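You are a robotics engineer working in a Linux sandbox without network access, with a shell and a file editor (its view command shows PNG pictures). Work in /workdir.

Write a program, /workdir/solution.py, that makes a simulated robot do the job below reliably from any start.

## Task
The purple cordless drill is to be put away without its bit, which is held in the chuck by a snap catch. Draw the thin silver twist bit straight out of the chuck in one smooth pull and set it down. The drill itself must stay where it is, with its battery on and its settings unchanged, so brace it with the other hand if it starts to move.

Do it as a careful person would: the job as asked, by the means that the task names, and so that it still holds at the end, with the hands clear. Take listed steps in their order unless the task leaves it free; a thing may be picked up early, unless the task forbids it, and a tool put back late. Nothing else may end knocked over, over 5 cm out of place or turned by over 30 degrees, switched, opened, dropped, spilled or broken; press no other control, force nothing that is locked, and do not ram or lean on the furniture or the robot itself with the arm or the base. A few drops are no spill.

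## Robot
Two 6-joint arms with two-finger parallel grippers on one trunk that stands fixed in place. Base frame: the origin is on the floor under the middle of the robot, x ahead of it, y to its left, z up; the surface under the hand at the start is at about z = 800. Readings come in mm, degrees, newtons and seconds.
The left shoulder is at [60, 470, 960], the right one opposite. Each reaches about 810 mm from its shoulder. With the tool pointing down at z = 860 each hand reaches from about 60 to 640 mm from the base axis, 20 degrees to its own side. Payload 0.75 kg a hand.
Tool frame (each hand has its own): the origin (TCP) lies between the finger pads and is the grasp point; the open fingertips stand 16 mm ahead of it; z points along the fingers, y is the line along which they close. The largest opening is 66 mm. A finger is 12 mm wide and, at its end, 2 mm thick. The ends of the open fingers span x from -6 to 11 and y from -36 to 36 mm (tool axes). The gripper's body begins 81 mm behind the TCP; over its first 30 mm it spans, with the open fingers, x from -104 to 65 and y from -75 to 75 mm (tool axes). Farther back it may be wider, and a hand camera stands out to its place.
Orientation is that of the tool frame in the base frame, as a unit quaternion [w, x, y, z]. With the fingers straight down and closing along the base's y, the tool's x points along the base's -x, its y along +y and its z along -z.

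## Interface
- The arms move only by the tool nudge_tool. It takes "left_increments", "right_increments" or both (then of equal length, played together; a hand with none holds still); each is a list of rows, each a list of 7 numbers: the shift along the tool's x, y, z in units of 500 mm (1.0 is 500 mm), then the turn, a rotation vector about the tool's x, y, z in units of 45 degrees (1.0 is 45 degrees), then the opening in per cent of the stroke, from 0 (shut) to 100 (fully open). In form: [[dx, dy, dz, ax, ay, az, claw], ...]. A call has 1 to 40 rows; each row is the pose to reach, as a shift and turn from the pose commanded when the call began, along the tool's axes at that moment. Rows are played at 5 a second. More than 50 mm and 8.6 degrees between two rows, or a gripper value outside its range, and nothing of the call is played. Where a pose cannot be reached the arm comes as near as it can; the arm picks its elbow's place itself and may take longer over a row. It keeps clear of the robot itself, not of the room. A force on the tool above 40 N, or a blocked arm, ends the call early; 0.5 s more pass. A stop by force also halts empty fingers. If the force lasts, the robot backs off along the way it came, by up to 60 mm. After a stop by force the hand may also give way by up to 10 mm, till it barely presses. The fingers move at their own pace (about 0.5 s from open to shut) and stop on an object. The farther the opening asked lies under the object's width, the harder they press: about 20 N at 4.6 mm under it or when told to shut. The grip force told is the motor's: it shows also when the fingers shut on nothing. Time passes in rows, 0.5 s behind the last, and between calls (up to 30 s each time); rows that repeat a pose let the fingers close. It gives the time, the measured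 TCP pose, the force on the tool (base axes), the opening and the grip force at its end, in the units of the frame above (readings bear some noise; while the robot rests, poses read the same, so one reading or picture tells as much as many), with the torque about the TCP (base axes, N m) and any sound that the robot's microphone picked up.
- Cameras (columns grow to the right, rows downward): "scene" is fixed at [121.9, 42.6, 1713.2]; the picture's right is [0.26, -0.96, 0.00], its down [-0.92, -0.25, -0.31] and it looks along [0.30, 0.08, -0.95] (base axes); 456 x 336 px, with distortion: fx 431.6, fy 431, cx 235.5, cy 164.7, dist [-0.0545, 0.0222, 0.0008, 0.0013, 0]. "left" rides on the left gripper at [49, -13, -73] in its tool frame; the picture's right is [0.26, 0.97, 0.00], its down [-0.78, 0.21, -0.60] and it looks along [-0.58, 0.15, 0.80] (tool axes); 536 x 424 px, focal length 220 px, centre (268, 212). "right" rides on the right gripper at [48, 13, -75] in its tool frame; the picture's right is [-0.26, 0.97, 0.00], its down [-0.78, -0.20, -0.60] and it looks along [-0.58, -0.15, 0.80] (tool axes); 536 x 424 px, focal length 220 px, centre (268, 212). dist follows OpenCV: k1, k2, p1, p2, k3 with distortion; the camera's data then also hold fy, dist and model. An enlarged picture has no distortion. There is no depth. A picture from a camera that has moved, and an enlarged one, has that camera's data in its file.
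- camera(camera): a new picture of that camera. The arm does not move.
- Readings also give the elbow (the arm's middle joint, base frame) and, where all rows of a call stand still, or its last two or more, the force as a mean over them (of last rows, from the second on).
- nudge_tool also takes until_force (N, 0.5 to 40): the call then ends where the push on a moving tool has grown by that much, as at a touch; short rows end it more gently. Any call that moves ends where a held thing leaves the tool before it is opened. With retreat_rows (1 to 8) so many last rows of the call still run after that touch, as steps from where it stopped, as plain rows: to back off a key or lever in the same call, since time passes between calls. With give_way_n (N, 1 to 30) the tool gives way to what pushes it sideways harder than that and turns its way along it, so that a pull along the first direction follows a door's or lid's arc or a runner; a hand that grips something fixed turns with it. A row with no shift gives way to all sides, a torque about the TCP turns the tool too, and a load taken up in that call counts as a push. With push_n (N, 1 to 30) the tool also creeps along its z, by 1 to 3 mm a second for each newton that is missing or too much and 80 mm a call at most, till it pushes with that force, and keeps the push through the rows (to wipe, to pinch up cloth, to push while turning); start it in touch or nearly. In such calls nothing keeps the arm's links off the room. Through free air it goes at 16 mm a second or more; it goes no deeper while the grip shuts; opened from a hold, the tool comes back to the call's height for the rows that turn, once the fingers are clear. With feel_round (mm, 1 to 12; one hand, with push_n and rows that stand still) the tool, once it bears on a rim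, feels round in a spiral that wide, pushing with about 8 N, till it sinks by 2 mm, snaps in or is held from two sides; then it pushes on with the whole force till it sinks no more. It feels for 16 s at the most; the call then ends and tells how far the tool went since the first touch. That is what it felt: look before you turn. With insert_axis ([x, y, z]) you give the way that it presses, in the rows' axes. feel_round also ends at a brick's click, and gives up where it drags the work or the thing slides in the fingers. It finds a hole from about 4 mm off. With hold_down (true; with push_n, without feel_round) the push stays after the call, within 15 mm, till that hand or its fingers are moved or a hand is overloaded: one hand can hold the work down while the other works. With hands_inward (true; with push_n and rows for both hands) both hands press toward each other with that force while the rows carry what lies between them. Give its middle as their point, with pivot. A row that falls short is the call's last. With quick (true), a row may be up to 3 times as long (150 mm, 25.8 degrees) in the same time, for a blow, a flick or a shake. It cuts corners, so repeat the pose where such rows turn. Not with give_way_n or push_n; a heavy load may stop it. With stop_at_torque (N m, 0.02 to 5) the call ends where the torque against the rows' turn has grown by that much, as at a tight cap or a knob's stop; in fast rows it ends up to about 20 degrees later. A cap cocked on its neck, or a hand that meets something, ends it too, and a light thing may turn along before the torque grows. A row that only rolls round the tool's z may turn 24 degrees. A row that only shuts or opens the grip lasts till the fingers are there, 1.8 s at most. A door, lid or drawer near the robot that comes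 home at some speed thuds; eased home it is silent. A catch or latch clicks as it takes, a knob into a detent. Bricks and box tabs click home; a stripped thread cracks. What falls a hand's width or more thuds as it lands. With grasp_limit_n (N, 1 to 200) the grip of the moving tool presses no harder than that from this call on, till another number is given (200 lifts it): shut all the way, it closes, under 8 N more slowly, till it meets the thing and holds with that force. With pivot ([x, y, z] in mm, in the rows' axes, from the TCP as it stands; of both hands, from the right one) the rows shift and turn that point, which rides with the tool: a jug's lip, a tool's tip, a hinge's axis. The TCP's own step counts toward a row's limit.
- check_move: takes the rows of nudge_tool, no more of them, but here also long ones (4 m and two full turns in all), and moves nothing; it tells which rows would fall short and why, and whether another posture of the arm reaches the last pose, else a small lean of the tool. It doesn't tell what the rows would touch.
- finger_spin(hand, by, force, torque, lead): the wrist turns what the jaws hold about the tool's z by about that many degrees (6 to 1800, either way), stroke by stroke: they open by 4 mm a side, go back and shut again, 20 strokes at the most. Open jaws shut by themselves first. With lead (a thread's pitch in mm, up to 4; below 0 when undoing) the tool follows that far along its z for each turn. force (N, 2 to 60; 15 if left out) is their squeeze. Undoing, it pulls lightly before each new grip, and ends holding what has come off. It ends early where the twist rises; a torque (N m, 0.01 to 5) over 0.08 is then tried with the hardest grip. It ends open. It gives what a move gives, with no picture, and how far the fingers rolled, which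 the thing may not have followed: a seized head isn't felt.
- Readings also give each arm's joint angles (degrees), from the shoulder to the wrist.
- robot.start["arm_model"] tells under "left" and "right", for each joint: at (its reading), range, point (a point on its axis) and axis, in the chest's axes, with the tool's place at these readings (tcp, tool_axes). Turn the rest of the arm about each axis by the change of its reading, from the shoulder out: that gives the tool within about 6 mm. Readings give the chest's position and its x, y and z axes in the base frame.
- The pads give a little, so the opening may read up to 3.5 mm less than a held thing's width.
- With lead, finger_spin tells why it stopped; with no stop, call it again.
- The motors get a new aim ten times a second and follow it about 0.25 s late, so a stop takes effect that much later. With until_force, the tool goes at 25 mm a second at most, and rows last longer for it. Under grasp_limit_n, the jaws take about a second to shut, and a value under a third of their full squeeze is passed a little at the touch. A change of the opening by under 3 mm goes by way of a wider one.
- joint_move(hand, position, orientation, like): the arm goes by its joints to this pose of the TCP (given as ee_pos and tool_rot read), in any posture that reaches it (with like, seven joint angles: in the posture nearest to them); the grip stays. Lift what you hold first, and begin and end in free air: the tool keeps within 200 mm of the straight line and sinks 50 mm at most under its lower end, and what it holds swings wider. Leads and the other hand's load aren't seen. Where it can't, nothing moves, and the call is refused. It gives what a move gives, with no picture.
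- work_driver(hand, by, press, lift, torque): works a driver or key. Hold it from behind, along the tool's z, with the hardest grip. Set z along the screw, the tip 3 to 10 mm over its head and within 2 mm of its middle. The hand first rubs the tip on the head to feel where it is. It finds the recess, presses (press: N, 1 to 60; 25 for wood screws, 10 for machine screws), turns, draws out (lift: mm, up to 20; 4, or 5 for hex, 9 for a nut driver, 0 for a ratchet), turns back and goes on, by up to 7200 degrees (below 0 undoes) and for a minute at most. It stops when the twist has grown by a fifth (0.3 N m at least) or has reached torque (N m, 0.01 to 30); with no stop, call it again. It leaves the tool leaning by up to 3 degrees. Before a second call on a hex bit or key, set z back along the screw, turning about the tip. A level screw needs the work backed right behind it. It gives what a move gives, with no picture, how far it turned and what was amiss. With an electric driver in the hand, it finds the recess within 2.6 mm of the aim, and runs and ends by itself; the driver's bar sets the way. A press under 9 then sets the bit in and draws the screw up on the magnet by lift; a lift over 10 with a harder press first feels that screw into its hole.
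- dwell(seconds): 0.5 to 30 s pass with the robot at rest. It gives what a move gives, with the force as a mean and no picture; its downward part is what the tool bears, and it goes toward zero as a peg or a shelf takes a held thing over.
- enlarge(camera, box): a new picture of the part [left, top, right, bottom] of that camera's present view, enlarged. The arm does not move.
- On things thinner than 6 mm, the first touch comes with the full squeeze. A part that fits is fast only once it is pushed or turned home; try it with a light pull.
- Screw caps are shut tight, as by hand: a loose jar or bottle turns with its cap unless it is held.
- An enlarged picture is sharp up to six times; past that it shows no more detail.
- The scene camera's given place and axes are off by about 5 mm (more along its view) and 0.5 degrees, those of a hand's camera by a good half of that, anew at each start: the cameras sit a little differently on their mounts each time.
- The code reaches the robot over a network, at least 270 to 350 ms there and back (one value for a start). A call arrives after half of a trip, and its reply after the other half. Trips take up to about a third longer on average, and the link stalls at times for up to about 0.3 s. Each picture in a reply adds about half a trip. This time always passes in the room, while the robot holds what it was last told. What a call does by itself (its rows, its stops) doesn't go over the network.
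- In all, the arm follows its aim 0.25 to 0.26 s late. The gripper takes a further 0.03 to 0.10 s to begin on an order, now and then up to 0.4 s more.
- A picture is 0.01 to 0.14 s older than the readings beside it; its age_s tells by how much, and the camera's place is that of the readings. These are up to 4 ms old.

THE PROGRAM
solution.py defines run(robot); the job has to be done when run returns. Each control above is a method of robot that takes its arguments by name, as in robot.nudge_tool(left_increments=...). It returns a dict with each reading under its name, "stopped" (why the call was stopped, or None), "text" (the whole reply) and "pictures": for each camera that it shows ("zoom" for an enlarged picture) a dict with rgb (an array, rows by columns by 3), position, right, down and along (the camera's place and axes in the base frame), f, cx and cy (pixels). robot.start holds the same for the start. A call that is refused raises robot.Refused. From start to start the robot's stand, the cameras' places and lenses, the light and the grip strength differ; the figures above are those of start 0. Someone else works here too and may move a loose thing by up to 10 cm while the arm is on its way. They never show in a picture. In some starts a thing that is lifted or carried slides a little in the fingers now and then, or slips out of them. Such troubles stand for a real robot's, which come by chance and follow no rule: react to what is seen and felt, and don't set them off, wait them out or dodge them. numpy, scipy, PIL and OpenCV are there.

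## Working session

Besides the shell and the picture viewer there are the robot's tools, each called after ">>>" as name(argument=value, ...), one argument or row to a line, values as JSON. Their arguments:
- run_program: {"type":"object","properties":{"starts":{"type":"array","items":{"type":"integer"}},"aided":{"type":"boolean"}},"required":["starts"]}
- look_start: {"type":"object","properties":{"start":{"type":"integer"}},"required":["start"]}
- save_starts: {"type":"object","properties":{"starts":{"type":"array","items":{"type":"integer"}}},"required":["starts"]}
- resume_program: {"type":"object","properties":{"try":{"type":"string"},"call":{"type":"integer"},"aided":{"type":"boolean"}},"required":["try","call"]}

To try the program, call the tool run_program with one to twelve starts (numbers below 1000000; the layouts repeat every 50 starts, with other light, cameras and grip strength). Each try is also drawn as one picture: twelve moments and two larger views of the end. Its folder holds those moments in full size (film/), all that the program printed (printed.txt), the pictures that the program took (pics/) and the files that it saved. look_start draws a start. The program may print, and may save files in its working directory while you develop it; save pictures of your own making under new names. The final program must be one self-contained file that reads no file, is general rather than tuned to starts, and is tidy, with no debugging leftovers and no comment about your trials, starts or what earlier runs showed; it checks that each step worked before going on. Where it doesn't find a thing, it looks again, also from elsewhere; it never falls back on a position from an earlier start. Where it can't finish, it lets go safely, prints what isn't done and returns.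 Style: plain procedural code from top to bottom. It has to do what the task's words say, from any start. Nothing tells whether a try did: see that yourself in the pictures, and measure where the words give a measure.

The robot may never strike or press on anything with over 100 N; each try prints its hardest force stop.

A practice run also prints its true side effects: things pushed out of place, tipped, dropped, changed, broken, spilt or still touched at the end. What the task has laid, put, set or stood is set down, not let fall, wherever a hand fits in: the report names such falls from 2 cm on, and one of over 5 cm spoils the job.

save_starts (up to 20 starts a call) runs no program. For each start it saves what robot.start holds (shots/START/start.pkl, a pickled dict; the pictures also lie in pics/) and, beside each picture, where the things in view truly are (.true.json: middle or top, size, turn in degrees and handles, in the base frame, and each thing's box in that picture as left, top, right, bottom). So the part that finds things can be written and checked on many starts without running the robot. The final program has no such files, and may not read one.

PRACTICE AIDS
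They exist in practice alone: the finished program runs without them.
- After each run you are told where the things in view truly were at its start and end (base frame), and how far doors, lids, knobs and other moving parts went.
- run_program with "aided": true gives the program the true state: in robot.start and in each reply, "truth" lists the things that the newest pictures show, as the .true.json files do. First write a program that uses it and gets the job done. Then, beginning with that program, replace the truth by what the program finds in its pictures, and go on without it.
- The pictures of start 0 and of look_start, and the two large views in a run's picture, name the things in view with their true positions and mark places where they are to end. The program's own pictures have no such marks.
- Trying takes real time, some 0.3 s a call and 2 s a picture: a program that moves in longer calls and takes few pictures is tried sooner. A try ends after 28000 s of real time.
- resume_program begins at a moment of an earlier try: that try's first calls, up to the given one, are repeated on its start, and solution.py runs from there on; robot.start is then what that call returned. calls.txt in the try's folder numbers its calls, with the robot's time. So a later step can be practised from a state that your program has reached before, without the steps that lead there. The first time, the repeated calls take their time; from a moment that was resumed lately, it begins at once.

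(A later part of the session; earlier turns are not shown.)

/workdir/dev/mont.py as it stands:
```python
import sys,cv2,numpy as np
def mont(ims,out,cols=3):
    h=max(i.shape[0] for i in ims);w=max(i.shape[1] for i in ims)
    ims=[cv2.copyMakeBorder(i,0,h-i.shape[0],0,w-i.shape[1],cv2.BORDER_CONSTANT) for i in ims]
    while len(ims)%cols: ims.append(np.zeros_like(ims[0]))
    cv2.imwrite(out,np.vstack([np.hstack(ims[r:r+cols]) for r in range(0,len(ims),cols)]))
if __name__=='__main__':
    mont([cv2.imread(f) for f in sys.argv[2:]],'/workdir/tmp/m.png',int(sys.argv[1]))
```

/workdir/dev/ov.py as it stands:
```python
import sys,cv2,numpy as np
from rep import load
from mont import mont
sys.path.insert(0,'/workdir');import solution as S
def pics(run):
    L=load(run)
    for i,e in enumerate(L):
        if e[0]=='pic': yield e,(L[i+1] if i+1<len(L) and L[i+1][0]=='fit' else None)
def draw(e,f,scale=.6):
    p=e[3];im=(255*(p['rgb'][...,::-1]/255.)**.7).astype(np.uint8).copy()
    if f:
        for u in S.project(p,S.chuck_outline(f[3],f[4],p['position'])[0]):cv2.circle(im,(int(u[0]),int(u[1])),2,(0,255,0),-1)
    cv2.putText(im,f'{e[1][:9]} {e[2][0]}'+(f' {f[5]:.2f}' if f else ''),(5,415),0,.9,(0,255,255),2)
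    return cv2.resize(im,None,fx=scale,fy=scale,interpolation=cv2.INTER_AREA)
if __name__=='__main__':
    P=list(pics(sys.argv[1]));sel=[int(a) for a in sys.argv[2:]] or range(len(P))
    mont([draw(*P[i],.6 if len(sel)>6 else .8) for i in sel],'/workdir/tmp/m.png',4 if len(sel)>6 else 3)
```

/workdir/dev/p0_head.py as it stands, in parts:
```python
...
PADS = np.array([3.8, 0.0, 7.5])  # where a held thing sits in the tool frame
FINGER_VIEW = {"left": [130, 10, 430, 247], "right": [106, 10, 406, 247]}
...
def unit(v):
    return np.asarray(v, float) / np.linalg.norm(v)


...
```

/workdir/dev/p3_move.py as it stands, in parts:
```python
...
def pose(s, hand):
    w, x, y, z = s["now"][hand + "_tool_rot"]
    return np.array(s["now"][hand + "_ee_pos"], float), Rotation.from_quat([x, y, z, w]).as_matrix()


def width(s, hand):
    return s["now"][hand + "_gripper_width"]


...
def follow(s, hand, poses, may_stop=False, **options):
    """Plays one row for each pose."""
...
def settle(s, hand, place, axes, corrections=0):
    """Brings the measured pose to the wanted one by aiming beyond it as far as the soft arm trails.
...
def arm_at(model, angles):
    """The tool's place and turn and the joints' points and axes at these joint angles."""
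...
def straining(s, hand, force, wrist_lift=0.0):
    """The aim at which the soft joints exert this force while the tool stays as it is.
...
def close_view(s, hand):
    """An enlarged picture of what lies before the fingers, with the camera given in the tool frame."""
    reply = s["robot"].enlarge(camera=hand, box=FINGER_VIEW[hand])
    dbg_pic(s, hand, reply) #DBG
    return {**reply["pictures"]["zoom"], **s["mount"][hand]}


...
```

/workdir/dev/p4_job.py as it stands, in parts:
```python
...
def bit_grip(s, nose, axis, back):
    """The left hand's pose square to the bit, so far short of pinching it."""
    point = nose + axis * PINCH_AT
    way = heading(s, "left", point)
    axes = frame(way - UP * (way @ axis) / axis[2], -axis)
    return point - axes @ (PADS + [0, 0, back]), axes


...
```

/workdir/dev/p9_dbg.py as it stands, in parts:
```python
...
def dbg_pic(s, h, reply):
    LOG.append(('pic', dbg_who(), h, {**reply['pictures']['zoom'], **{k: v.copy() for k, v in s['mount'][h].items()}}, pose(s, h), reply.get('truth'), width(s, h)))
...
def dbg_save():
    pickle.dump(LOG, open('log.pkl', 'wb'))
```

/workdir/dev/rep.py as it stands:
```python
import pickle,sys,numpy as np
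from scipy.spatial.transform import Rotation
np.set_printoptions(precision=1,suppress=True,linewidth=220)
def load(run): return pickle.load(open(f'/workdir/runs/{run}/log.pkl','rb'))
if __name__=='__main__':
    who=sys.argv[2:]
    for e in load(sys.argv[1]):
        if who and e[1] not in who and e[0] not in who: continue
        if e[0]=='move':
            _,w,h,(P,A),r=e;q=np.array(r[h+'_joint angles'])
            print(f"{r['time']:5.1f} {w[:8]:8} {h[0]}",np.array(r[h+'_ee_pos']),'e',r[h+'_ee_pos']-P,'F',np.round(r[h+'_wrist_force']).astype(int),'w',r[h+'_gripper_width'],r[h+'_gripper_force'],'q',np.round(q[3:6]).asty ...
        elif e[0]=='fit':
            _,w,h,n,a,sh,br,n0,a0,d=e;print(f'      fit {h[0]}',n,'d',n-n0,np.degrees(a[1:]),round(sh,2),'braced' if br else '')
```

View /workdir/runs/022_start3/film.png

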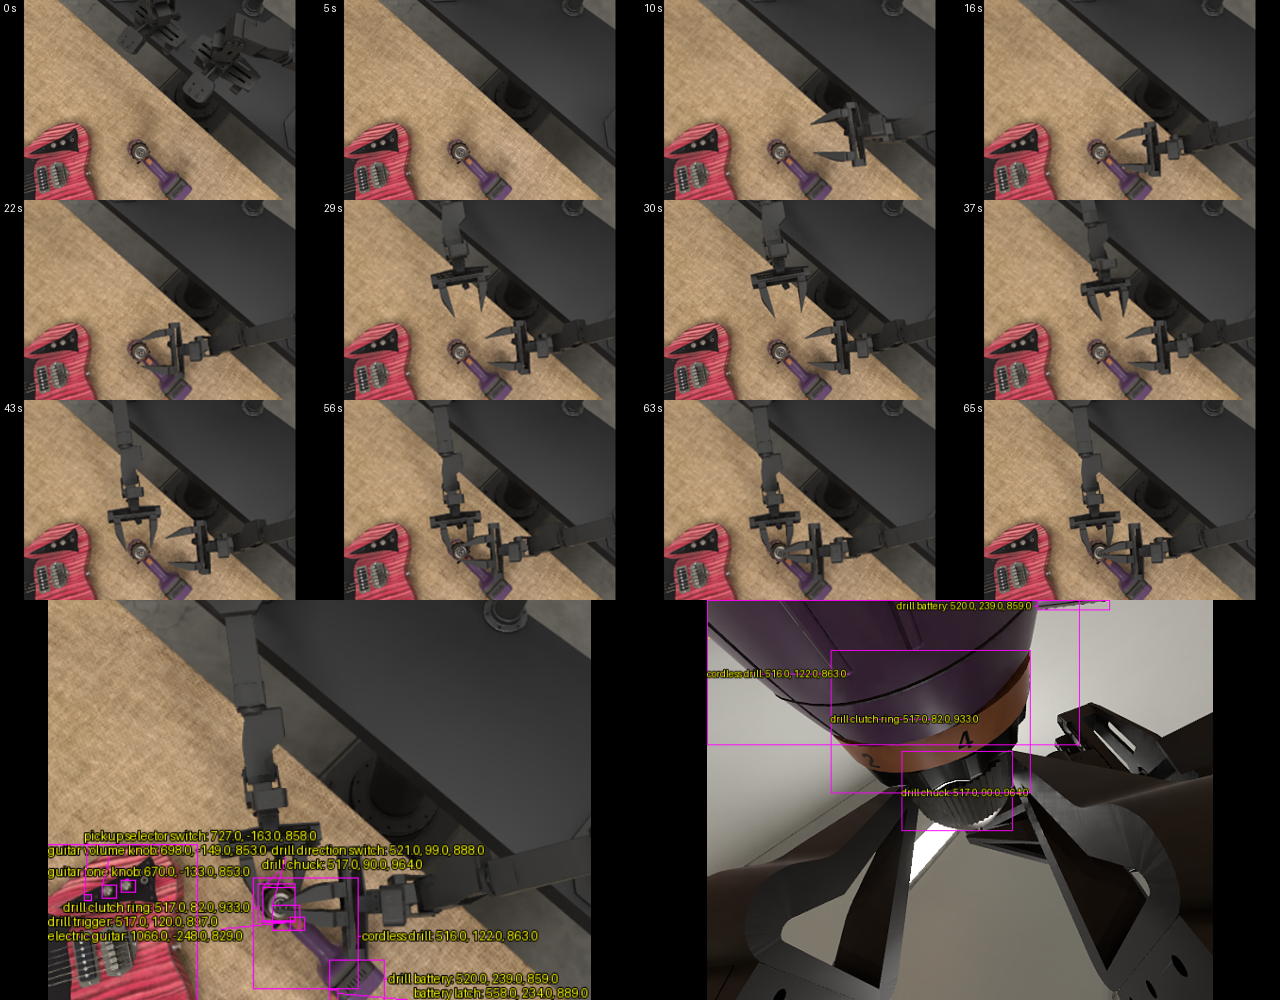

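```bash
cd /workdir/dev; cat > mkres.py <<'EOF'
"""usage: mkres.py RUN WHO EXPFILE : state as after the last logged move before the first move by WHO"""
import sys,pickle,numpy as np
from rep import load
run,who,exp=sys.argv[1:4]
L=load(run);aim={};mount={};opening={'left':0,'right':0};seen=None
for e in L:
    if e[0]=='move':
        if e[1]==who: break
        aim[e[2]]=e[3]
    if e[0]=='pic': mount[e[2]]={k:e[3][k].tolist() for k in('position','right','down','along')}
    if e[0]=='seen': seen=[v.tolist() for v in e[3]]
st=pickle.load(open(f'/workdir/shots/{int(run.split("start")[1])%50}/start.pkl','rb'))
src=''.join(open(f).read() for f in('p0_head.py','p1_find.py','p2_fit.py','p3_move.py','p4_job.py','p9_dbg.py'))
src+=f'''
def resumed(robot):
    now=dict(robot.start)
    robot.start["arm_model"]={st["arm_model"]!r}
    robot.start["chest position"]={list(st["chest position"])!r}
    s={{"robot":robot,"now":now,"opening":{opening!r}}}
    s["aim"]={{h:(np.array(p),np.array(a)) for h,(p,a) in { {h:(p.tolist(),a.tolist()) for h,(p,a) in aim.items()}!r}.items()}}
    s["mount"]={{h:{{k:np.array(v) for k,v in m.items()}} for h,m in {mount!r}.items()}}
    s["seen"]=[np.array(v) for v in {seen!r}]
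    return s
AX=unit([.0085,.245,.9695])
def show(s,tag,pic=False):
    r=s["now"];t=""
    if pic:
        rep=s["robot"].enlarge(camera="left",box=FINGER_VIEW["left"]);dbg_pic(s,"left",rep)
        t=" ".join(str(np.array(x.get("middle"))) for x in rep.get("truth",[]) if x["name"] in("twist bit","drill chuck"))
    print(tag,"L",np.array(r["left_ee_pos"]),np.round(r["left_wrist_force"]).astype(int),np.array(r["left_joint angles"])[[0,1,3,4,5]],"w",r["left_gripper_width"],"R",r["right_ee_pos"][2],round(r["right_wrist_force"][2]),"POP" if "pop" in r["text"] else "",(r["stopped"] or "")[:16],t)
'''+open(exp).read()
open('/workdir/solution.py','w').write(src)
EOF
cat > x1.py <<'EOF'
def run(robot):
    s=resumed(robot)
    show(s,'0',1)
    follow(s, "right", [straining(s, "right", -AX * force) for force in (0, 4, 8, 10, 10)])
    aims=[straining(s,"left",AX*f,l) for f,l in((0,0),(10,0),(17,0),(24,0),(24,2),(24,4),(24,6),(24,8),(24,10))]
    for a in aims:
        follow(s,"left",[a],may_stop=True);show(s,'%.0f'%a[0][2],1)
        if s["now"]["stopped"] or "pop" in s["now"]["text"]:break
    dbg_save()
EOF
python3 mkres.py 022_start3 pull x1.py; python3 -c "
import json;d=json.load(open('/workdir/shots/3/pics/000_scene.true.json'));print(str(d)[:600])"
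```

```text
{'time_s': 0.0, 'things': [{'name': 'drill chuck', 'centre': [516.0, 90.0, 963.0], 'moves': 'turns', 'axis': [0.01, 0.25, 0.97], 'pivot': [516.0, 98.0, 992.0], 'now': -0.0, 'shut_open': [0.0, 360.0], 'box': [181, 241, 208, 268]}, {'name': 'twist bit', 'centre': [516.0, 100.0, 1001.0], 'size': [4.0, 4.0, 54.0], 'yaw': -92.0, 'tilt': 14, 'foot_top_z': [974.0, 1027.0]}, {'name': 'drill clutch ring', 'centre': [515.0, 83.0, 933.0], 'handles': [[515.0, 83.0, 935.0]], 'moves': 'turns', 'axis': [0.01, 0.25, 0.97], 'pivot': [515.0, 82.0, 930.0], 'now': 300.0, 'shut_open': [0.0, 300.0], 'box': [177, 23
```

>>> resume_program(
  try="022_start3",
  call=39,
  aided=true,
)

```text
start 3: the program ran to its end; ended at 70 s after 16 calls; force stops 0; side effects: chuck is still touched; drill bit is still touched; picture: runs/023_start3/film.png
truly, at the start (base frame, mm): drill chuck middle [516.0, 90.0, 963.0], turned to -0.0 degrees (shut 0.0, open 360.0); twist bit middle [516.0, 100.0, 1001.0], turned -92.0 degrees; drill clutch ring middle [515.0, 83.0, 933.0], turned to 300.0 degrees (shut 0.0, open 300.0); drill gear switch middle [514.0, 37.0, 898.0], slid to 0.0 (shut 0.0, open 10.0); drill trigger middle [516.0, 121.0, 897.0], slid to -0.0 (shut 0.0, open 8.0); drill direction switch middle [520.0, 100.0, 887.0], slid to -4.0 (shut -4.0, open 4.0); cordless drill middle [515.0, 123.0, 862.0], turned -92.0 degrees; drill battery middle [520.0, 239.0, 859.0], turned -92.0 degrees; battery latch middle [558.0, 234.0, 889.0], turned to -0.0 degrees (shut 0.0, open 10.0)
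truly, at the end (base frame, mm): drill chuck middle [516.0, 90.0, 963.0], turned to 0.5 degrees (shut 0.0, open 360.0); twist bit middle [520.0, 106.0, 1024.0], turned -115.0 degrees; drill clutch ring middle [516.0, 82.0, 933.0], turned to 300.0 degrees (shut 0.0, open 300.0); drill trigger middle [517.0, 121.0, 897.0], slid to -0.0 (shut 0.0, open 8.0); drill direction switch middle [520.0, 99.0, 887.0], slid to -4.0 (shut -4.0, open 4.0); drill gear switch middle [515.0, 36.0, 898.0], slid to 0.0 (shut 0.0, open 10.0); cordless drill middle [516.0, 123.0, 862.0], turned -91.0 degrees; battery latch middle [558.0, 234.0, 889.0], turned to -0.0 degrees (shut 0.0, open 10.0); drill battery middle [519.0, 239.0, 859.0], turned -91.0 degrees; guitar tone knob middle [670.0, -133.0, 853.0], turned to 150.0 degrees (shut 0.0, open 300.0); guitar volume knob middle [698.0, -149.0, 853.0], turned to 0.0 degrees (shut 0.0, open 300.0); hex key middle [781.0, 179.0, 806.0], turned -90.0 degrees; pickup selector switch middle [727.0, -163.0, 858.0], turned to -28.0 degrees (shut -28.0, open 28.0); parts tray middle [822.0, 224.0, 820.0], turned -93.0 degrees; electric guitar middle [1066.0, -248.0, 829.0], turned -30.0 degrees
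truly, parts that move: drill chuck turns from 0 (shut) to 360 (open) degrees: -0 at the start, -0 to 1.3 on the way, 0.5 at the end; drill clutch ring turns from 0 (shut) to 300 (open) degrees: 300 at the start, 300 to 300 on the way, 300 at the end; drill gear switch slides from 0 (shut) to 10 (open) mm: 0 at the start, 0 to 0 on the way, 0 at the end; drill trigger slides from 0 (shut) to 8 (open) mm: -0 at the start, -0 to -0 on the way, -0 at the end; drill direction switch slides from -4 (shut) to 4 (open) mm: -4 at the start, -4 to -4 on the way, -4 at the end; battery latch turns from 0 (shut) to 10 (open) degrees: -0 at the start, -0 to -0 on the way, -0 at the end; guitar tone knob turns from 0 (shut) to 300 (open) degrees: 150 at the start, 150 to 150 on the way, 150 at the end; guitar volume knob turns from 0 (shut) to 300 (open) degrees: 0 at the start, 0 to 0 on the way, 0 at the end
0 L [ 508.6  115.4 1012.1] [-11  10   7] [ 38.2  25.7 114.5  -0.4 -61.2] w 2.8 R 967.7 4   None None
1012 L [ 509.3  115.5 1011.8] [-5  4  6] [ 38.2  25.8 114.4  -0.3 -61.2] w 2.8 R 967.4 18   None None
1033 L [ 509.4  115.6 1012.1] [ 0 -3 -6] [ 38.1  25.8 114.4  -0.6 -61.2] w 2.8 R 967.4 17   None None
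1047 L [ 509.5  115.8 1012.4] [ -1  -3 -10] [ 38.   25.7 114.4  -0.7 -61.2] w 2.8 R 967.5 18   None None
1062 L [ 509.6  115.9 1012.7] [ -6   0 -15] [ 38.   25.7 114.4  -0.9 -61.1] w 2.8 R 967.6 16   None None
1069 L [ 509.6  117.  1017.3] [ -4  -1 -15] [ 37.9  25.7 114.3  -0.8 -62.4] w 2.8 R 967.6 16   None None
1075 L [ 509.6  119.3 1024. ] [ -1  -4 -15] [ 37.8  25.7 114.3  -0.6 -64.3] w 2.9 R 967.6 16   None None
1082 L [ 512.1  126.6 1049.3] [ 0 -1 -8] [ 37.   24.9 113.5  -0.8 -67.9] w 2.9 R 967.8 16 POP  None None
```

```bash
cd /workdir/dev; sed -i 's/x.get("middle")/x.get("centre")/' mkres.py; python3 - <<'EOF'
from rep import *
for e in load('023_start3'):
    if e[0]=='pic': print([(x['name'][:9],x['centre']) for x in e[5] if x['name'] in('twist bit','drill chuck','cordless drill')])
    if e[0]=='move': r=e[4];print(r['left_ee_pos'],r['left_wrist_force'],r['left_ft_torque'],r['right_ee_pos'],r['right_wrist_force'],r['right_ft_torque'])
EOF
python3 ov.py 023_start3
```

```text
[('drill chu', [515.0, 90.0, 963.0]), ('twist bit', [515.0, 99.0, 1001.0]), ('cordless ', [515.0, 123.0, 862.0])]
[509.1, 115.5, 1011.9] [-8.6, 6.9, 5.5] [0.11, 0.13, -0.08] [535.6, 60.2, 967.5] [-10.3, -9.2, 18.6] [-0.19, 0.17, -0.05]
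[509.3, 115.5, 1011.8] [-4.8, 4.1, 5.5] [-0.2, -0.37, -0.06] [535.6, 60.1, 967.4] [-10.4, -8.0, 17.5] [-0.15, 0.16, -0.03]
[('drill chu', [515.0, 90.0, 963.0]), ('twist bit', [516.0, 99.0, 1001.0]), ('cordless ', [515.0, 122.0, 862.0])]
[509.4, 115.6, 1012.1] [0.1, -3.2, -5.8] [-0.08, -0.12, 0.06] [535.7, 60.1, 967.4] [-9.5, -6.9, 16.8] [-0.1, 0.19, -0.07]
[('drill chu', [516.0, 90.0, 963.0]), ('twist bit', [516.0, 99.0, 1001.0]), ('cordless ', [515.0, 122.0, 862.0])]
[509.5, 115.8, 1012.4] [-1.2, -3.4, -9.8] [0.02, 0.13, 0.05] [535.8, 60.2, 967.5] [-9.6, -5.5, 17.5] [-0.11, 0.16, -0.06]
[('drill chu', [516.0, 90.0, 963.0]), ('twist bit', [516.0, 99.0, 1001.0]), ('cordless ', [515.0, 123.0, 862.0])]
[509.6, 115.9, 1012.7] [-6.1, 0.1, -14.8] [0.16, 0.13, -0.09] [535.9, 60.2, 967.6] [-4.3, -2.6, 16.1] [0.41, -0.21, -0.02]
[('drill chu', [516.0, 90.0, 963.0]), ('twist bit', [516.0, 99.0, 1001.0]), ('cordless ', [515.0, 123.0, 862.0])]
[509.6, 117.0, 1017.3] [-3.8, -1.4, -15.1] [0.51, 0.55, -0.13] [536.0, 60.2, 967.6] [-4.1, -1.9, 15.7] [0.5, -0.22, -0.06]
[('drill chu', [516.0, 90.0, 963.0]), ('twist bit', [517.0, 99.0, 1001.0]), ('cordless ', [515.0, 123.0, 862.0])]
[509.6, 119.3, 1024.0] [-1.2, -3.7, -15.1] [0.5, 0.57, -0.05] [536.0, 60.3, 967.6] [-4.3, -1.2, 16.3] [0.45, -0.17, -0.07]
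[('drill chu', [516.0, 90.0, 963.0]), ('twist bit', [516.0, 99.0, 1001.0]), ('cordless ', [515.0, 123.0, 862.0])]
[512.1, 126.6, 1049.3] [0.3, -0.7, -8.2] [0.32, 0.31, -0.07] [536.5, 60.3, 967.8] [-3.2, 0.5, 15.8] [0.37, -0.09, -0.05]
[('drill chu', [516.0, 90.0, 963.0]), ('twist bit', [520.0, 106.0, 1024.0]), ('cordless ', [516.0, 123.0, 862.0])]
```

View /workdir/tmp/m.png

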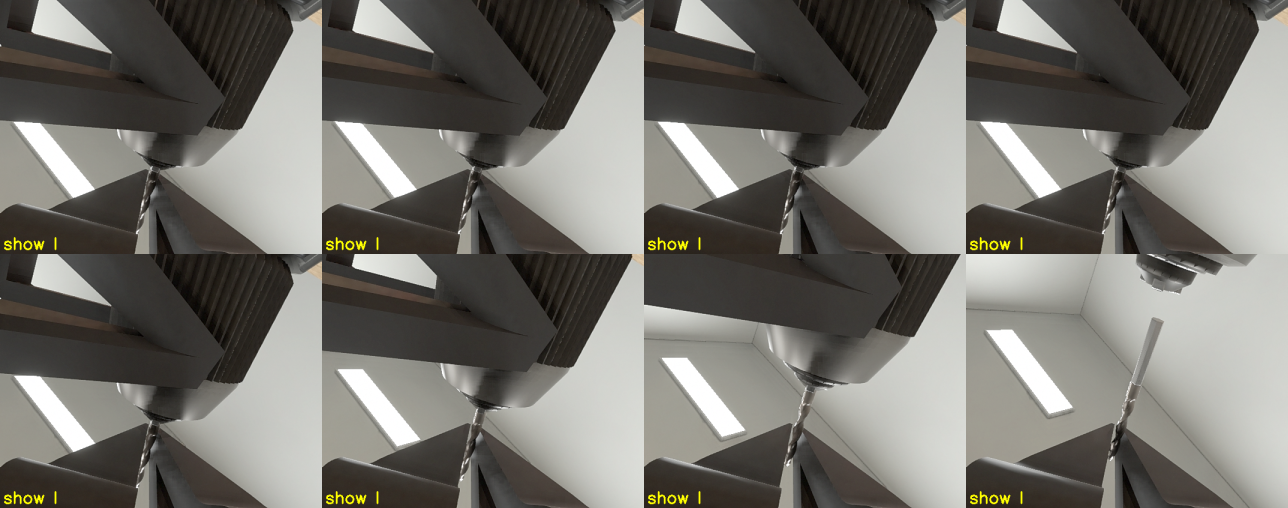

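```bash
cd /workdir/dev; cat > x2.py <<'EOF'
def regrip(s,home,lim):
    s["opening"]["left"]=50
    follow(s,"left",[straining(s,"left",AX*0)]*3,may_stop=True)
    settle(s,"left",home[0]-home[1][:,2]*20,home[1])
    settle(s,"left",*home,corrections=3)
    s["opening"]["left"]=0
    follow(s,"left",[s["aim"]["left"]]*8,grasp_limit_n=lim)
def sweep(robot,stroke,lims,dz=0,dt=0,**kw):
    s=resumed(robot)
    P,A=bit_grip(s,*s["seen"],-dz);home=(P+AX*dt,A)
    follow(s, "right", [straining(s, "right", -AX * force) for force in (0, 4, 8, 10, 10)])
    for lim in lims:
        regrip(s,home,lim);p0=pose(s,"left")[0];g=s["now"]["left_gripper_force"];w=width(s,"left")
        follow(s,"left",[straining(s,"left",AX*f,l) for f,l in stroke],may_stop=True,**kw)
        r=s["now"];print(lim,'g',g,'w',w,r["left_gripper_width"],'off',home[1].T@(p0-home[0]),'rise %.1f'%((pose(s,"left")[0]-p0)@AX),np.round(r["left_wrist_force"]),'R',r["right_ee_pos"][2],"POP" if "pop" in r["text"] else "",(r["stopped"] or "")[:16])
        if "pop" in r["text"]:break
    dbg_save()
EOF
cat x2.py > x.py; cat >> x.py <<'EOF'
def run(robot): sweep(robot,((11,0),(20,0),(27,5),(31,5.5)),(8,12,16,20,25,200,200,200))
EOF
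python3 mkres.py 022_start3 pull x.py
```

```text
(no output)
```

>>> resume_program(
  try="022_start3",
  call=39,
)

```text
start 3: the program ran to its end; ended at 71 s after 7 calls; force stops 0; side effects: chuck is still touched; drill bit is still touched; picture: runs/024_start3/film.png
truly, at the start (base frame, mm): drill chuck middle [516.0, 90.0, 963.0], turned to -0.0 degrees (shut 0.0, open 360.0); twist bit middle [516.0, 100.0, 1001.0], turned -92.0 degrees; drill clutch ring middle [515.0, 83.0, 933.0], turned to 300.0 degrees (shut 0.0, open 300.0); drill gear switch middle [514.0, 37.0, 898.0], slid to 0.0 (shut 0.0, open 10.0); drill trigger middle [516.0, 121.0, 897.0], slid to -0.0 (shut 0.0, open 8.0); drill direction switch middle [520.0, 100.0, 887.0], slid to -4.0 (shut -4.0, open 4.0); cordless drill middle [515.0, 123.0, 862.0], turned -92.0 degrees; drill battery middle [520.0, 239.0, 859.0], turned -92.0 degrees; battery latch middle [558.0, 234.0, 889.0], turned to -0.0 degrees (shut 0.0, open 10.0)
truly, at the end (base frame, mm): drill chuck middle [516.0, 90.0, 963.0], turned to 0.1 degrees (shut 0.0, open 360.0); twist bit middle [522.0, 110.0, 1042.0], turned -83.0 degrees; drill clutch ring middle [516.0, 82.0, 933.0], turned to 300.0 degrees (shut 0.0, open 300.0); drill trigger middle [517.0, 120.0, 897.0], slid to -0.0 (shut 0.0, open 8.0); drill direction switch middle [520.0, 99.0, 887.0], slid to -4.0 (shut -4.0, open 4.0); cordless drill middle [515.0, 122.0, 862.0], turned -91.0 degrees; battery latch middle [558.0, 234.0, 889.0], turned to -0.0 degrees (shut 0.0, open 10.0); drill battery middle [519.0, 239.0, 859.0], turned -91.0 degrees; guitar tone knob middle [670.0, -133.0, 853.0], turned to 150.0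 degrees (shut 0.0, open 300.0); guitar volume knob middle [698.0, -149.0, 853.0], turned to 0.0 degrees (shut 0.0, open 300.0); pickup selector switch middle [727.0, -163.0, 858.0], turned to -28.0 degrees (shut -28.0, open 28.0); electric guitar middle [1066.0, -248.0, 829.0], turned -30.0 degrees
truly, parts that move: drill chuck turns from 0 (shut) to 360 (open) degrees: -0 at the start, -0 to 0.9 on the way, 0.1 at the end; drill clutch ring turns from 0 (shut) to 300 (open) degrees: 300 at the start, 300 to 300 on the way, 300 at the end; drill gear switch slides from 0 (shut) to 10 (open) mm: 0 at the start, 0 to 0 on the way, 0 at the end; drill trigger slides from 0 (shut) to 8 (open) mm: -0 at the start, -0 to -0 on the way, -0 at the end; drill direction switch slides from -4 (shut) to 4 (open) mm: -4 at the start, -4 to -4 on the way, -4 at the end; battery latch turns from 0 (shut) to 10 (open) degrees: -0 at the start, -0 to -0 on the way, -0 at the end; guitar tone knob turns from 0 (shut) to 300 (open) degrees: 150 at the start, 150 to 150 on the way, 150 at the end; guitar volume knob turns from 0 (shut) to 300 (open) degrees: 0 at the start, 0 to 0 on the way, 0 at the end
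8 g 10.5 w 3.4 3.4 off [-1.  -0.3  0.6] rise 52.7 [ 0. -1. -9.] R 967.4 POP
```

```bash
cd /workdir/dev; cat x2.py > x.py; cat >> x.py <<'EOF'
def run(robot): sweep(robot,((11,0),(20,0),(27,5),(31,5.5)),(200,200,25,20,16,12,8))
EOF
python3 mkres.py 022_start3 pull x.py
```

```text
(no output)
```

>>> resume_program(
  try="022_start3",
  call=39,
)

```text
start 3: the program ran to its end; ended at 70 s after 7 calls; force stops 0; side effects: chuck is still touched; drill bit is still touched; picture: runs/025_start3/film.png
truly, at the start (base frame, mm): drill chuck middle [516.0, 90.0, 963.0], turned to -0.0 degrees (shut 0.0, open 360.0); twist bit middle [516.0, 100.0, 1001.0], turned -92.0 degrees; drill clutch ring middle [515.0, 83.0, 933.0], turned to 300.0 degrees (shut 0.0, open 300.0); drill gear switch middle [514.0, 37.0, 898.0], slid to 0.0 (shut 0.0, open 10.0); drill trigger middle [516.0, 121.0, 897.0], slid to -0.0 (shut 0.0, open 8.0); drill direction switch middle [520.0, 100.0, 887.0], slid to -4.0 (shut -4.0, open 4.0); cordless drill middle [515.0, 123.0, 862.0], turned -92.0 degrees; drill battery middle [520.0, 239.0, 859.0], turned -92.0 degrees; battery latch middle [558.0, 234.0, 889.0], turned to -0.0 degrees (shut 0.0, open 10.0)
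truly, at the end (base frame, mm): drill chuck middle [516.0, 90.0, 963.0], turned to -0.3 degrees (shut 0.0, open 360.0); twist bit middle [522.0, 110.0, 1041.0], turned -96.0 degrees; drill clutch ring middle [516.0, 82.0, 933.0], turned to 300.0 degrees (shut 0.0, open 300.0); drill trigger middle [517.0, 120.0, 897.0], slid to -0.0 (shut 0.0, open 8.0); drill direction switch middle [520.0, 99.0, 887.0], slid to -4.0 (shut -4.0, open 4.0); cordless drill middle [515.0, 123.0, 862.0], turned -91.0 degrees; battery latch middle [558.0, 234.0, 889.0], turned to -0.0 degrees (shut 0.0, open 10.0); drill battery middle [519.0, 239.0, 859.0], turned -91.0 degrees; guitar tone knob middle [670.0, -133.0, 853.0], turned to 150.0 degrees (shut 0.0, open 300.0); guitar volume knob middle [698.0, -149.0, 853.0], turned to 0.0 degrees (shut 0.0, open 300.0); pickup selector switch middle [727.0, -163.0, 858.0], turned to -28.0 degrees (shut -28.0, open 28.0); electric guitar middle [1066.0, -248.0, 829.0], turned -30.0 degrees
truly, parts that move: drill chuck turns from 0 (shut) to 360 (open) degrees: -0 at the start, -0.3 to 0.9 on the way, -0.3 at the end; drill clutch ring turns from 0 (shut) to 300 (open) degrees: 300 at the start, 300 to 300 on the way, 300 at the end; drill gear switch slides from 0 (shut) to 10 (open) mm: 0 at the start, 0 to 0 on the way, 0 at the end; drill trigger slides from 0 (shut) to 8 (open) mm: -0 at the start, -0 to -0 on the way, -0 at the end; drill direction switch slides from -4 (shut) to 4 (open) mm: -4 at the start, -4 to -4 on the way, -4 at the end; battery latch turns from 0 (shut) to 10 (open) degrees: -0 at the start, -0 to -0 on the way, -0 at the end; guitar tone knob turns from 0 (shut) to 300 (open) degrees: 150 at the start,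 150 to 150 on the way, 150 at the end; guitar volume knob turns from 0 (shut) to 300 (open) degrees: 0 at the start, 0 to 0 on the way, 0 at the end
200 g 33.0 w 2.9 2.9 off [ 0.7 -0.2 -0.4] rise 53.8 [-1. -1. -8.] R 967.5 POP
```

```bash
cd /workdir/dev; cat x2.py > x.py; cat >> x.py <<'EOF'
def run(robot): sweep(robot,((11,0),(20,0),(27,5),(31,5.5)),(200,200),dt=10)
EOF
python3 mkres.py 022_start3 pull x.py
```

```text
(no output)
```

>>> resume_program(
  try="022_start3",
  call=39,
)

```text
start 3: the program ran to its end; ended at 84 s after 14 calls; force stops 0; side effects: chuck is still touched; picture: runs/026_start3/film.png
truly, at the start (base frame, mm): drill chuck middle [516.0, 90.0, 963.0], turned to -0.0 degrees (shut 0.0, open 360.0); twist bit middle [516.0, 100.0, 1001.0], turned -92.0 degrees; drill clutch ring middle [515.0, 83.0, 933.0], turned to 300.0 degrees (shut 0.0, open 300.0); drill gear switch middle [514.0, 37.0, 898.0], slid to 0.0 (shut 0.0, open 10.0); drill trigger middle [516.0, 121.0, 897.0], slid to -0.0 (shut 0.0, open 8.0); drill direction switch middle [520.0, 100.0, 887.0], slid to -4.0 (shut -4.0, open 4.0); cordless drill middle [515.0, 123.0, 862.0], turned -92.0 degrees; drill battery middle [520.0, 239.0, 859.0], turned -92.0 degrees; battery latch middle [558.0, 234.0, 889.0], turned to -0.0 degrees (shut 0.0, open 10.0)
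truly, at the end (base frame, mm): drill chuck middle [520.0, 86.0, 963.0], turned to -2.9 degrees (shut 0.0, open 360.0); drill clutch ring middle [520.0, 79.0, 933.0], turned to 300.0 degrees (shut 0.0, open 300.0); twist bit middle [520.0, 96.0, 1001.0], turned -93.0 degrees; drill trigger middle [520.0, 117.0, 897.0], slid to -0.0 (shut 0.0, open 8.0); drill direction switch middle [524.0, 96.0, 887.0], slid to -4.0 (shut -4.0, open 4.0); cordless drill middle [519.0, 119.0, 862.0], turned -90.0 degrees; battery latch middle [559.0, 231.0, 889.0], turned to -0.0 degrees (shut 0.0, open 10.0); drill battery middle [520.0, 235.0, 859.0], turned -90.0 degrees; guitar tone knob middle [670.0, -133.0, 853.0], turned to 150.0 degrees (shut 0.0, open 300.0); guitar volume knob middle [698.0, -149.0, 853.0], turned to 0.0 degrees (shut 0.0, open 300.0); pickup selector switch middle [727.0, -163.0, 858.0], turned to -28.0 degrees (shut -28.0, open 28.0); electric guitar middle [1066.0, -248.0, 829.0], turned -30.0 degrees
truly, parts that move: drill chuck turns from 0 (shut) to 360 (open) degrees: -0 at the start, -2.9 to 0.9 on the way, -2.9 at the end; drill clutch ring turns from 0 (shut) to 300 (open) degrees: 300 at the start, 300 to 300 on the way, 300 at the end; drill gear switch slides from 0 (shut) to 10 (open) mm: 0 at the start, 0 to 0 on the way, 0 at the end; drill trigger slides from 0 (shut) to 8 (open) mm: -0 at the start, -0 to -0 on the way, -0 at the end; drill direction switch slides from -4 (shut) to 4 (open) mm: -4 at the start, -4 to -4 on the way, -4 at the end; battery latch turns from 0 (shut) to 10 (open) degrees: -0 at the start, -0 to -0 on the way, -0 at the end; guitar tone knob turns from 0 (shut) to 300 (open) degrees: 150 at the start, 150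 to 150 on the way, 150 at the end; guitar volume knob turns from 0 (shut) to 300 (open) degrees: 0 at the start, 0 to 0 on the way, 0 at the end
STOP sweep stopped in row 4 (left hand): the held thing left the tool; the commanded pose is now the measured one
200 g 33.0 w 2.9 0.1 off [-1.1 -0.3  0.5] rise 53.7 [ 1.  0. -1.] R 967.5  stopped in row 4
STOP sweep stopped in row 4 (left hand): the held thing left the tool; the commanded pose is now the measured one
200 g 33.3 w 3.1 0.0 off [ 1.4 -0.5  1. ] rise 63.3 [0. 1. 1.] R 967.6  stopped in row 4
```

```bash
cd /workdir/dev; cat x2.py > x.py; cat >> x.py <<'EOF'
def run(robot): sweep(robot,((11,0),(20,0),(31,9),(31,10)),(200,),quick=True)
EOF
python3 mkres.py 022_start3 pull x.py; grep -l "" e[5-9].py e10.py | while read f; do echo "## $f"; tail -n +2 $f | cut -c1-220; done | head -70; for d in ../runs/01[0-9]*; do echo "## $d"; head -c 900 $d/printed.txt; done | cut -c1-200 | tail -70
```

```text
## e5.py
    s=init(robot)
    ch=truth(robot.start,'drill chuck'); N=np.array(ch['pivot']); ax=unit([.0085,.245,.9695])
    move(s,'right',[250,-300,1100],tag='right away')
    approach(s,N,ax)
    align(s,robot,N,ax,np.array([3.8,0,9]))
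    s.verbose=True
    P,A=s.cmd['left']
    move(s,'left',P,claw=0,hold=4,tag='shut');tr(snap(s,'left'))
    for k in range(1,9):
        r=move(s,'left',P+ax*6*k,hold=1,tag='pull'); print(sounds(r),end='')
        tr(snap(s,'left'))
        if r['stopped']:break
    save(s)
## e6.py
    s=init(robot); s.verbose=True
    ch=truth(robot.start,'drill chuck'); N=np.array(ch['pivot']); ax=unit([.0085,.245,.9695]);up=np.array([0,0,1.])
    move(s,'left',[300,420,1100],tag='left away')
    r=snap(s,'scene'); zoom_at(s,'scene',r['pictures']['scene'],N+[0,40,-120],70)
    M=N-ax*135
    d=unit(np.r_[M[:2]-[60,-470],0])
    def F(p): return frame(d*np.cos(np.radians(p))-up*np.sin(np.radians(p)),-up-d*.1)
    jmove(s,'right',M-d*170+up*170,F(55),[55,20,0,80,0,50,0],'55')
    snap(s,'right')
    jmove(s,'right',M-d*150+up*110,F(22),[55,20,0,80,0,-20,0],'22')
    snap(s,'right')
    for b in (130,70):
        move(s,'right',M-F(22)[:,2]*b,hold=2,tag=str(b))
        snap(s,'right')
    A=frame([.82,0,-.57],-up)
    move(s,'left',N+[-170,60,20],A,hold=2,tag='side')
    snap(s,'left')
    A=frame([.9,0,-.42],-up)
    move(s,'left',N+[-130,60,-60],A,hold=2,tag='side')
    r=snap(s,'left')
    save(s)
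## e7.py
    s=init(robot)
    ch=truth(robot.start,'drill chuck'); N=np.array(ch['pivot']); ax=unit([.0085,.245,.9695])
    u=unit(ax*[1,1,0]);v=np.cross(u,UP)
    H=N+u*62;H[2]=875
    A=pitched(v,22)
    move(s,'right',[250,-250,1100],tag='right away')
    move(s,'left',H-v*150+UP*160,pitched(v,50),tag='l1')
    move(s,'left',H-v*90+UP*45,A,hold=2,tag='l2');snap(s,'left')
    s.verbose=True
    T=H+A[:,2]*5-A[:,0]*13
    move(s,'left',T+UP*25,claw=0,hold=2,tag='l3');snap(s,'left')
    for dz in (8,0,-8,-16,-24):
        move(s,'left',T+UP*dz,hold=1,tag='press')
    tr(snap(s,'left'))
    s.verbose=False
    G=N+ax*21;d=radial('right',G);P=G-d*110+UP*70
    jmove(s,'right',P-d*30,pitched(d,55),[55,20,0,80,0,50,0],'55')
    jmove(s,'right',P,pitched(d,25),[55,20,0,80,0,10,0],'55')
    jmove(s,'right',P,pitched(d,-4),[55,20,0,80,0,-20,0],'55')
    move(s,'right',G-d*75,pitched(d,-4,-ax),hold=2,tag='standoff')
    align_r(s,robot,N,ax,np.array([3.8,0,9]),-4)
    s.verbose=True
    P,A=s.cmd['right']
    move(s,'right',P,claw=0,hold=4,tag='shut');tr(snap(s,'right'))
    for k in range(2,10):
        r=move(s,'right',P+ax*10*k,hold=1,tag='pull'); print(sounds(r),r['left_wrist_force'],end='')
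        tr(snap(s,'right'))
        if r['stopped']:break
    snap(s,'scene')
    save(s)
## e8.py
def run(robot):
    s=init(robot)
        ~~~~~~~~~~~~~~~~~~^^^^^^^^^^^^^^^^^^^^^^^^^^^^^^^^^^^^^^^^^^^^^^^^^^^^^^^^^^^^^^^
    return self._answer()
           ~~~~~~~~~~~~^^
Refused: it## ../runs/011_start5
fingers [-0.6 -3.4  5.5] 1.0
chuck [-7.9 12.  60.3] [-1.6 -1.4] 0.9642857142857143 1.0 [473.2 109.3 989.9]
chuck [-2.2  0.1 46.3] [-0.1 -0.5] 0.9107142857142857 0.9583333333333334 [473.8 109.4 990. ]
chuck [ 0.2 -0.2 19. ] [-0.   0.1] 0.8392857142857143 1.0 [473.1 109.  990.4]
chuck [-0.4 -0.6 -0.1] [0.  0.1] 0.7857142857142857 1.0 [472.8 108.2 990.7]
chuck [-0.5 -0.7 -0.6] [0. 0.] 0.7857142857142857 1.0 [472.8 108.1 990.7]
shut t=22.0 left pos [ 466.7  118.8 1011.9] err [-1.2  0.3 -6.8] rot err [ 0.6  0.8 -0.2] F [-8.3, 5.3, 5.0] w 2.8 33.7 q [ 41.  21.   0. 123.   1. -63.   9.] stop None
     cordless drill [465.0, 123.0, 862.0] -92.0 14 None None     twist bit [466.0, 100.0, 1001.0] -92.0 14 None None     drill chuck [466.0, 90.0, 963.0] None None [0.01, 0.24, 0.97] -0.2
pull t=24.0 left pos [ 467.1  118.8 1011.9] err [ -0.8  -1.2 -12.6] rot err [ 0.5  0.9 -0.3] F [-3.9, 1.6, -3.9] w ## ../runs/012_start4
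left away t=2.0 left pos [ 303.6  418.7 1097.8] err [ 3.6 -1.3 -2.2] rot err [-0.3  0.8 -0.1] F [12.8, -2.8, 7.4] w 66.2 0.0 q [ 12. -20.   0. 103.   0.  98.  12.] stop None
55 t=5.2 right pos [ 368.   -22.6 1008. ] err [ -0.1   2.3 -23.1] rot err [-2.1  1.6 -0.1] F [11.2, 16.5, 2.8] w 65.9 0.0 q [55. 16.  0. 84.  0. 47.  0.] stop None
22 t=8.0 right pos [379.2  -8.2 967.8] err [-0.3  0.2 -3.3] rot err [-0.5  0.4  0.1] F [2.6, 1.5, 6.6] w 65.9 0.1 q [ 55.  16.   0. 112.  -0. -16.   0.] stop None
130 t=10.1 right pos [394.2  13.2 901.5] err [-2.1 -2.6 -8.3] rot err [-1.2  0.8  0.1] F [-7.9, -11.0, 5.1] w 65.9 0.0 q [ 55.  28.   0. 107.  -0. -22.   0.] stop None
70 t=12.3 right pos [426.1  60.  877.8] err [-1.8 -1.6 -9.5] rot err [-0.9  0.6  0.1] F [-9.8, -14.7, 3.4] w 65.9 0.0 q [ 55.  39.   0.  92.  -0. -18.   0.] stop None
side t=15.6 left pos [ 297.4  207.4 1014.4] err [ 1.4 -0.6  2.4]## ../runs/013_start1
l3 t=8.4 left pos [425.2 111.  911.7] err [-2.4  1.4  1.5] rot err [-0.5  0.1  0.1] F [-7.1, 10.7, 4.6] w 0.1 24.3 q [ 63.  26.   0. 110. -94.  54. 132.] stop None
press t=10.3 left pos [425.9 109.6 895. ] err [-1.7 -0.   1.8] rot err [-0.3  0.2 -0.2] F [-5.6, 7.9, 4.6] w 0.1 24.5 q [ 63.  29.   0. 109. -96.  54. 135.] stop None
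press t=11.6 left pos [427.6 109.1 894. ] err [-0.  -0.5  8.8] rot err [-1.  -0.5 -0.1] F [-8.7, 11.7, 10.1] w 0.1 24.8 q [ 63.  29.   0. 109. -97.  55. 136.] stop None
press t=12.9 left pos [429.8 108.9 894.3] err [ 2.2 -0.7 17.1] rot err [-1.6 -1.4 -0. ] F [-6.8, 12.8, 14.9] w 0.1 24.5 q [ 63.  30.   0. 109. -98.  55. 138.] stop None
press t=14.2 left pos [432.  108.8 894.5] err [ 4.4 -0.8 25.3] rot err [-2.2 -2.1  0.1] F [-8.5, 16.6, 22.1] w 0.1 24.9 q [  62.   30.    0.  109. -100.   56.  139.] stop None
press t=15.5 left pos [435.1 108.2 895. ] err [ 7.5 -1.## ../runs/014_start1
fingers [ 3.3 -0.  -5.6] 0.9583333333333334
chuck [-5.7 10.7 59.1] [ 0.7 -1.4] 0.9821428571428571 0.9166666666666666 [422.5  58.7 990.6]
chuck [-3.8  1.  47.1] [ 0.  -0.7] 0.9464285714285714 1.0 [422.5  58.6 990.9]
chuck [-0.7 -1.  17.8] [0.1 0.3] 0.8392857142857143 1.0 [421.8  57.8 990.9]
chuck [-0.5 -1.3  0.8] [0. 0.] 0.8035714285714286 1.0 [421.8  56.9 991. ]
chuck [-0.8 -1.4  0.3] [ 0.1 -0.1] 0.8035714285714286 1.0 [421.9  57.  991. ]
standoff t=28.2 right pos [357.1 -41.6 958.4] err [-1.5 -0.4 -5.5] rot err [-0.8  0.8  0. ] F [-6.6, -8.1, 6.9] w 65.9 0.1 q [ 55.  24.   0. 127.   0. -64.  -8.] stop None
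fingers [ 3.1  3.7 -1.7] 0.6666666666666666
chuck [ 12.2 -15.  104.6] [ 2.7 16.2] 0.86 0.62 [433.1  46.8 977.8]
servo t=30.9 right pos [387.8 -22.5 948.5] err [-2.7 -1.9 -5.6] rot err [-0.7  0.6  0.1] F [-8.8, -9.6, 5.9] w 65.9 0.0 q [ 54.  30.   0. 119.  -0. -63. -11.] stop None
chuc## ../runs/015_start1
0 0 dz 0.3 dq [-3.31, -1.18, -1.58] q7 10.0 [-9.8, 8.4, -21.8] 2.8 31.1 []
0 0.4 dz 0.6 dq [-3.21, -1.08, -2.08] q7 10.0 [-6.0, 5.2, -18.0] 2.8 31.5 []
0 0.8 dz 0.9 dq [-3.21, -1.08, -2.48] q7 10.0 [-1.9, 0.0, -19.5] 2.8 31.0 []
0 1.2 dz 2.7 dq [-3.21, -1.08, -2.28] q7 9.9 [-3.4, 0.6, -19.1] 2.8 30.9 []
     cordless drill [417.0, 72.0, 863.0] -91.0 14 None None     twist bit [422.0, 48.0, 1001.0] -88.0 14 None None     drill chuck [420.0, 39.0, 963.0] None None [0.03, 0.24, 0.97] 2.9
4 0 dz 0.5 dq [-3.71, -1.08, -1.58] q7 7.0 [-6.4, 3.5, -20.6] 3.3 31.1 []
4 0.4 dz 1.0 dq [-3.71, -0.98, -1.98] q7 6.9 [-6.2, 3.2, -20.0] 3.4 31.4 []
4 0.8 dz 2.2 dq [-3.71, -0.98, -2.18] q7 6.9 [-4.6, 2.5, -22.0] 3.4 30.8 []
4 1.2 dz 4.4 dq [-3.71, -0.88, -2.08] q7 7.0 [-4.6, -1.8, -20.8] 3.4 30.9 []
     cordless drill [417.0, 72.0, 863.0] -91.0 14 None None     twist bit [422.0, 48.0, 1001.0] -88.0 14 No## ../runs/016_start1
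-4 0 dz 25.9 dq [-1.1, -0.65, -1.18] [-5.5, 4.3, -14.9] 0.0 24.4 []
     cordless drill [418.0, 71.0, 863.0] -91.0 13 None None     twist bit [425.0, 45.0, 1001.0] -89.0 13 None None     drill chuck [423.0, 36.0, 964.0] None None [0.05, 0.23, 0.97] 2.0
## ../runs/017_start1
5 0 dz 0.3 dq [-3.34, -1.07, -1.88] [-8.1, 3.0, -23.6] 2.9 31.6 []
5 0.4 dz 0.9 dq [-3.34, -0.97, -2.38] [-8.0, 2.9, -20.0] 2.9 31.3 []
5 0.8 dz 1.9 dq [-3.34, -0.87, -2.78] [-3.2, 0.7, -21.5] 2.9 30.7 []
5 1.2 dz 4.7 dq [-3.24, -0.87, -2.48] [-1.6, -4.5, -25.9] 2.9 31.2 []
     cordless drill [417.0, 71.0, 863.0] -91.0 14 None None     twist bit [422.0, 47.0, 1001.0] -88.0 14 None None     drill chuck [421.0, 38.0, 963.0] None None [0.03, 0.24, 0.97] 2.7
10 0 dz 0.2 dq [-3.37, -1.19, -1.88] [-4.6, 3.5, -24.3] 3.1 31.4 []
10 0.4 dz 1.1 dq [-3.27, -1.09, -2.28] [-3.8, -3.0, -19.1] 3.1 31.2 []
10 0.8 dz 1.8 dq [-3.27, -0.99, -2.68] [-4.1, -2.0, -21.5] 3.1 31.3 []
10 1.2 dz 43.0 dq [-0.37, -0.09, -0.88] [-2.1, 1.5, -7.3] 1.0 31.3 ['heard: pop']
     cordless drill [418.0, 70.0, 863.0] -91.0 14 None None     twist bit [426.0, 53.0, 1040.0] -85.0 15 None None     drill chuck [421.0, 37.0, 963## ../runs/018_start1
9 [423.5, 64.3, 1001.1] 3.4 6.8     cordless drill [417.0, 73.0, 863.0] -91.0 14 None None     twist bit [422.0, 49.0, 1001.0] -88.0 14 None None     drill chuck [420.0, 39.0, 963.0] None None [0.03, 
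[425.9, 74.9, 1062.7] [-0.6, 2.2, -0.2] 0.0 23.7 ['stopped in row 6 (left hand): the held thing left the tool; the commanded pose is now the measured one'] stopped in row 6 (left hand): the held thing
12 [422.3, 64.2, 1003.4] 3.1 13.0     cordless drill [417.0, 73.0, 862.0] -91.0 14 None None     twist bit [420.0, 49.0, 1001.0] -88.0 14 None None     drill chuck [419.0, 40.0, 963.0] None None [0.02
[421.7, 74.6, 1072.7] [## ../runs/019_start4
drill score 0.93
survey [474.3 151.  992. ] [ -1.7 100.    0. ] [342.3 371.  800. ]
left fingers [ 1.5  0.9 -3.8] 0.88
Not done: the left camera does not find the chuck
```

>>> resume_program(
  try="022_start3",
  call=39,
)

```text
start 3: the program ran to its end; ended at 70 s after 7 calls; force stops 0; side effects: chuck is still touched; picture: runs/027_start3/film.png
truly, at the start (base frame, mm): drill chuck middle [516.0, 90.0, 963.0], turned to -0.0 degrees (shut 0.0, open 360.0); twist bit middle [516.0, 100.0, 1001.0], turned -92.0 degrees; drill clutch ring middle [515.0, 83.0, 933.0], turned to 300.0 degrees (shut 0.0, open 300.0); drill gear switch middle [514.0, 37.0, 898.0], slid to 0.0 (shut 0.0, open 10.0); drill trigger middle [516.0, 121.0, 897.0], slid to -0.0 (shut 0.0, open 8.0); drill direction switch middle [520.0, 100.0, 887.0], slid to -4.0 (shut -4.0, open 4.0); cordless drill middle [515.0, 123.0, 862.0], turned -92.0 degrees; drill battery middle [520.0, 239.0, 859.0], turned -92.0 degrees; battery latch middle [558.0, 234.0, 889.0], turned to -0.0 degrees (shut 0.0, open 10.0)
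truly, at the end (base frame, mm): drill chuck middle [517.0, 89.0, 963.0], turned to -1.4 degrees (shut 0.0, open 360.0); drill clutch ring middle [517.0, 82.0, 933.0], turned to 300.0 degrees (shut 0.0, open 300.0); twist bit middle [517.0, 99.0, 1001.0], turned -93.0 degrees; drill trigger middle [517.0, 120.0, 897.0], slid to -0.0 (shut 0.0, open 8.0); drill direction switch middle [521.0, 99.0, 887.0], slid to -4.0 (shut -4.0, open 4.0); cordless drill middle [516.0, 122.0, 862.0], turned -91.0 degrees; battery latch middle [558.0, 234.0, 889.0], turned to -0.0 degrees (shut 0.0, open 10.0); drill battery middle [520.0, 238.0, 859.0], turned -91.0 degrees; guitar tone knob middle [670.0, -133.0, 853.0], turned to 150.0 degrees (shut 0.0, open 300.0); guitar volume knob middle [698.0, -149.0, 853.0], turned to 0.0 degrees (shut 0.0, open 300.0); pickup selector switch middle [727.0, -163.0, 858.0], turned to -28.0 degrees (shut -28.0, open 28.0); electric guitar middle [1066.0, -248.0, 829.0], turned -30.0 degrees
truly, parts that move: drill chuck turns from 0 (shut) to 360 (open) degrees: -0 at the start, -1.4 to 0.9 on the way, -1.4 at the end; drill clutch ring turns from 0 (shut) to 300 (open) degrees: 300 at the start, 300 to 300 on the way, 300 at the end; drill gear switch slides from 0 (shut) to 10 (open) mm: 0 at the start, 0 to 0 on the way, 0 at the end; drill trigger slides from 0 (shut) to 8 (open) mm: -0 at the start, -0 to -0 on the way, -0 at the end; drill direction switch slides from -4 (shut) to 4 (open) mm: -4 at the start, -4 to -4 on the way, -4 at the end; battery latch turns from 0 (shut) to 10 (open) degrees: -0 at the start, -0 to -0 on the way, -0 at the end; guitar tone knob turns from 0 (shut) to 300 (open) degrees: 150 at the start, 150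 to 150 on the way, 150 at the end; guitar volume knob turns from 0 (shut) to 300 (open) degrees: 0 at the start, 0 to 0 on the way, 0 at the end
STOP sweep stopped in row 4 (left hand): the held thing left the tool; the commanded pose is now the measured one
200 g 33.2 w 3.0 0.0 off [-0.6 -0.1  0.4] rise 68.4 [ 0.  0. -0.] R 967.1  stopped in row 4
```

```bash
cd /workdir/dev; cat >> x2.py <<'EOF'
def tau6(s):
    r=s["now"];A=pose(s,"left")[1]
    P,T,pts,axs=arm_at(s["robot"].start["arm_model"]["left"],r["left_joint angles"])
    return axs[5]@(np.cross((P-pts[5])/1000,r["left_wrist_force"])+r["left_ft_torque"])/0.2
def probe(robot,cases):
    s=resumed(robot)
    follow(s, "right", [straining(s, "right", -AX * force) for force in (0, 4, 8, 10, 10)])
    for z,dt,lim,stroke in cases:
        P,A=bit_grip(s,*s["seen"],z-PADS[2]);home=(P+AX*dt,A)
        regrip(s,home,lim);p0=pose(s,"left")[0];g=s["now"]["left_gripper_force"];w=width(s,"left")
        close_view(s,"left")
        print(z,lim,'g',g,'w',w,'off',home[1].T@(p0-home[0]),end=' ')
        for part in [[straining(s,"left",AX*f,l) for f,l in part] for part in stroke]:
            follow(s,"left",part,may_stop=True)
            r=s["now"];print('| %.1f t%.0f w%.1f'%((pose(s,"left")[0]-p0)@AX,tau6(s),r["left_gripper_width"]),end=' ')
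            if "pop" in r["text"] or r["stopped"]:break
        print("POP" if "pop" in r["text"] else "",(r["stopped"] or "")[:16])
        if "pop" in r["text"]:break
    dbg_save()
EOF
cat x2.py > x.py; cat >> x.py <<'EOF'
ST=[[(10,0),(20,0),(26,0)]]+[[(26,l) for l in np.arange(a+.2,a+.81,.2)] for a in (0,.8,1.6)]
def run(robot): probe(robot,[(z,0,200,ST) for z in (14,11,8,5,2,-1,-4)])
EOF
python3 mkres.py 022_start3 pull x.py
```

```text
(no output)
```

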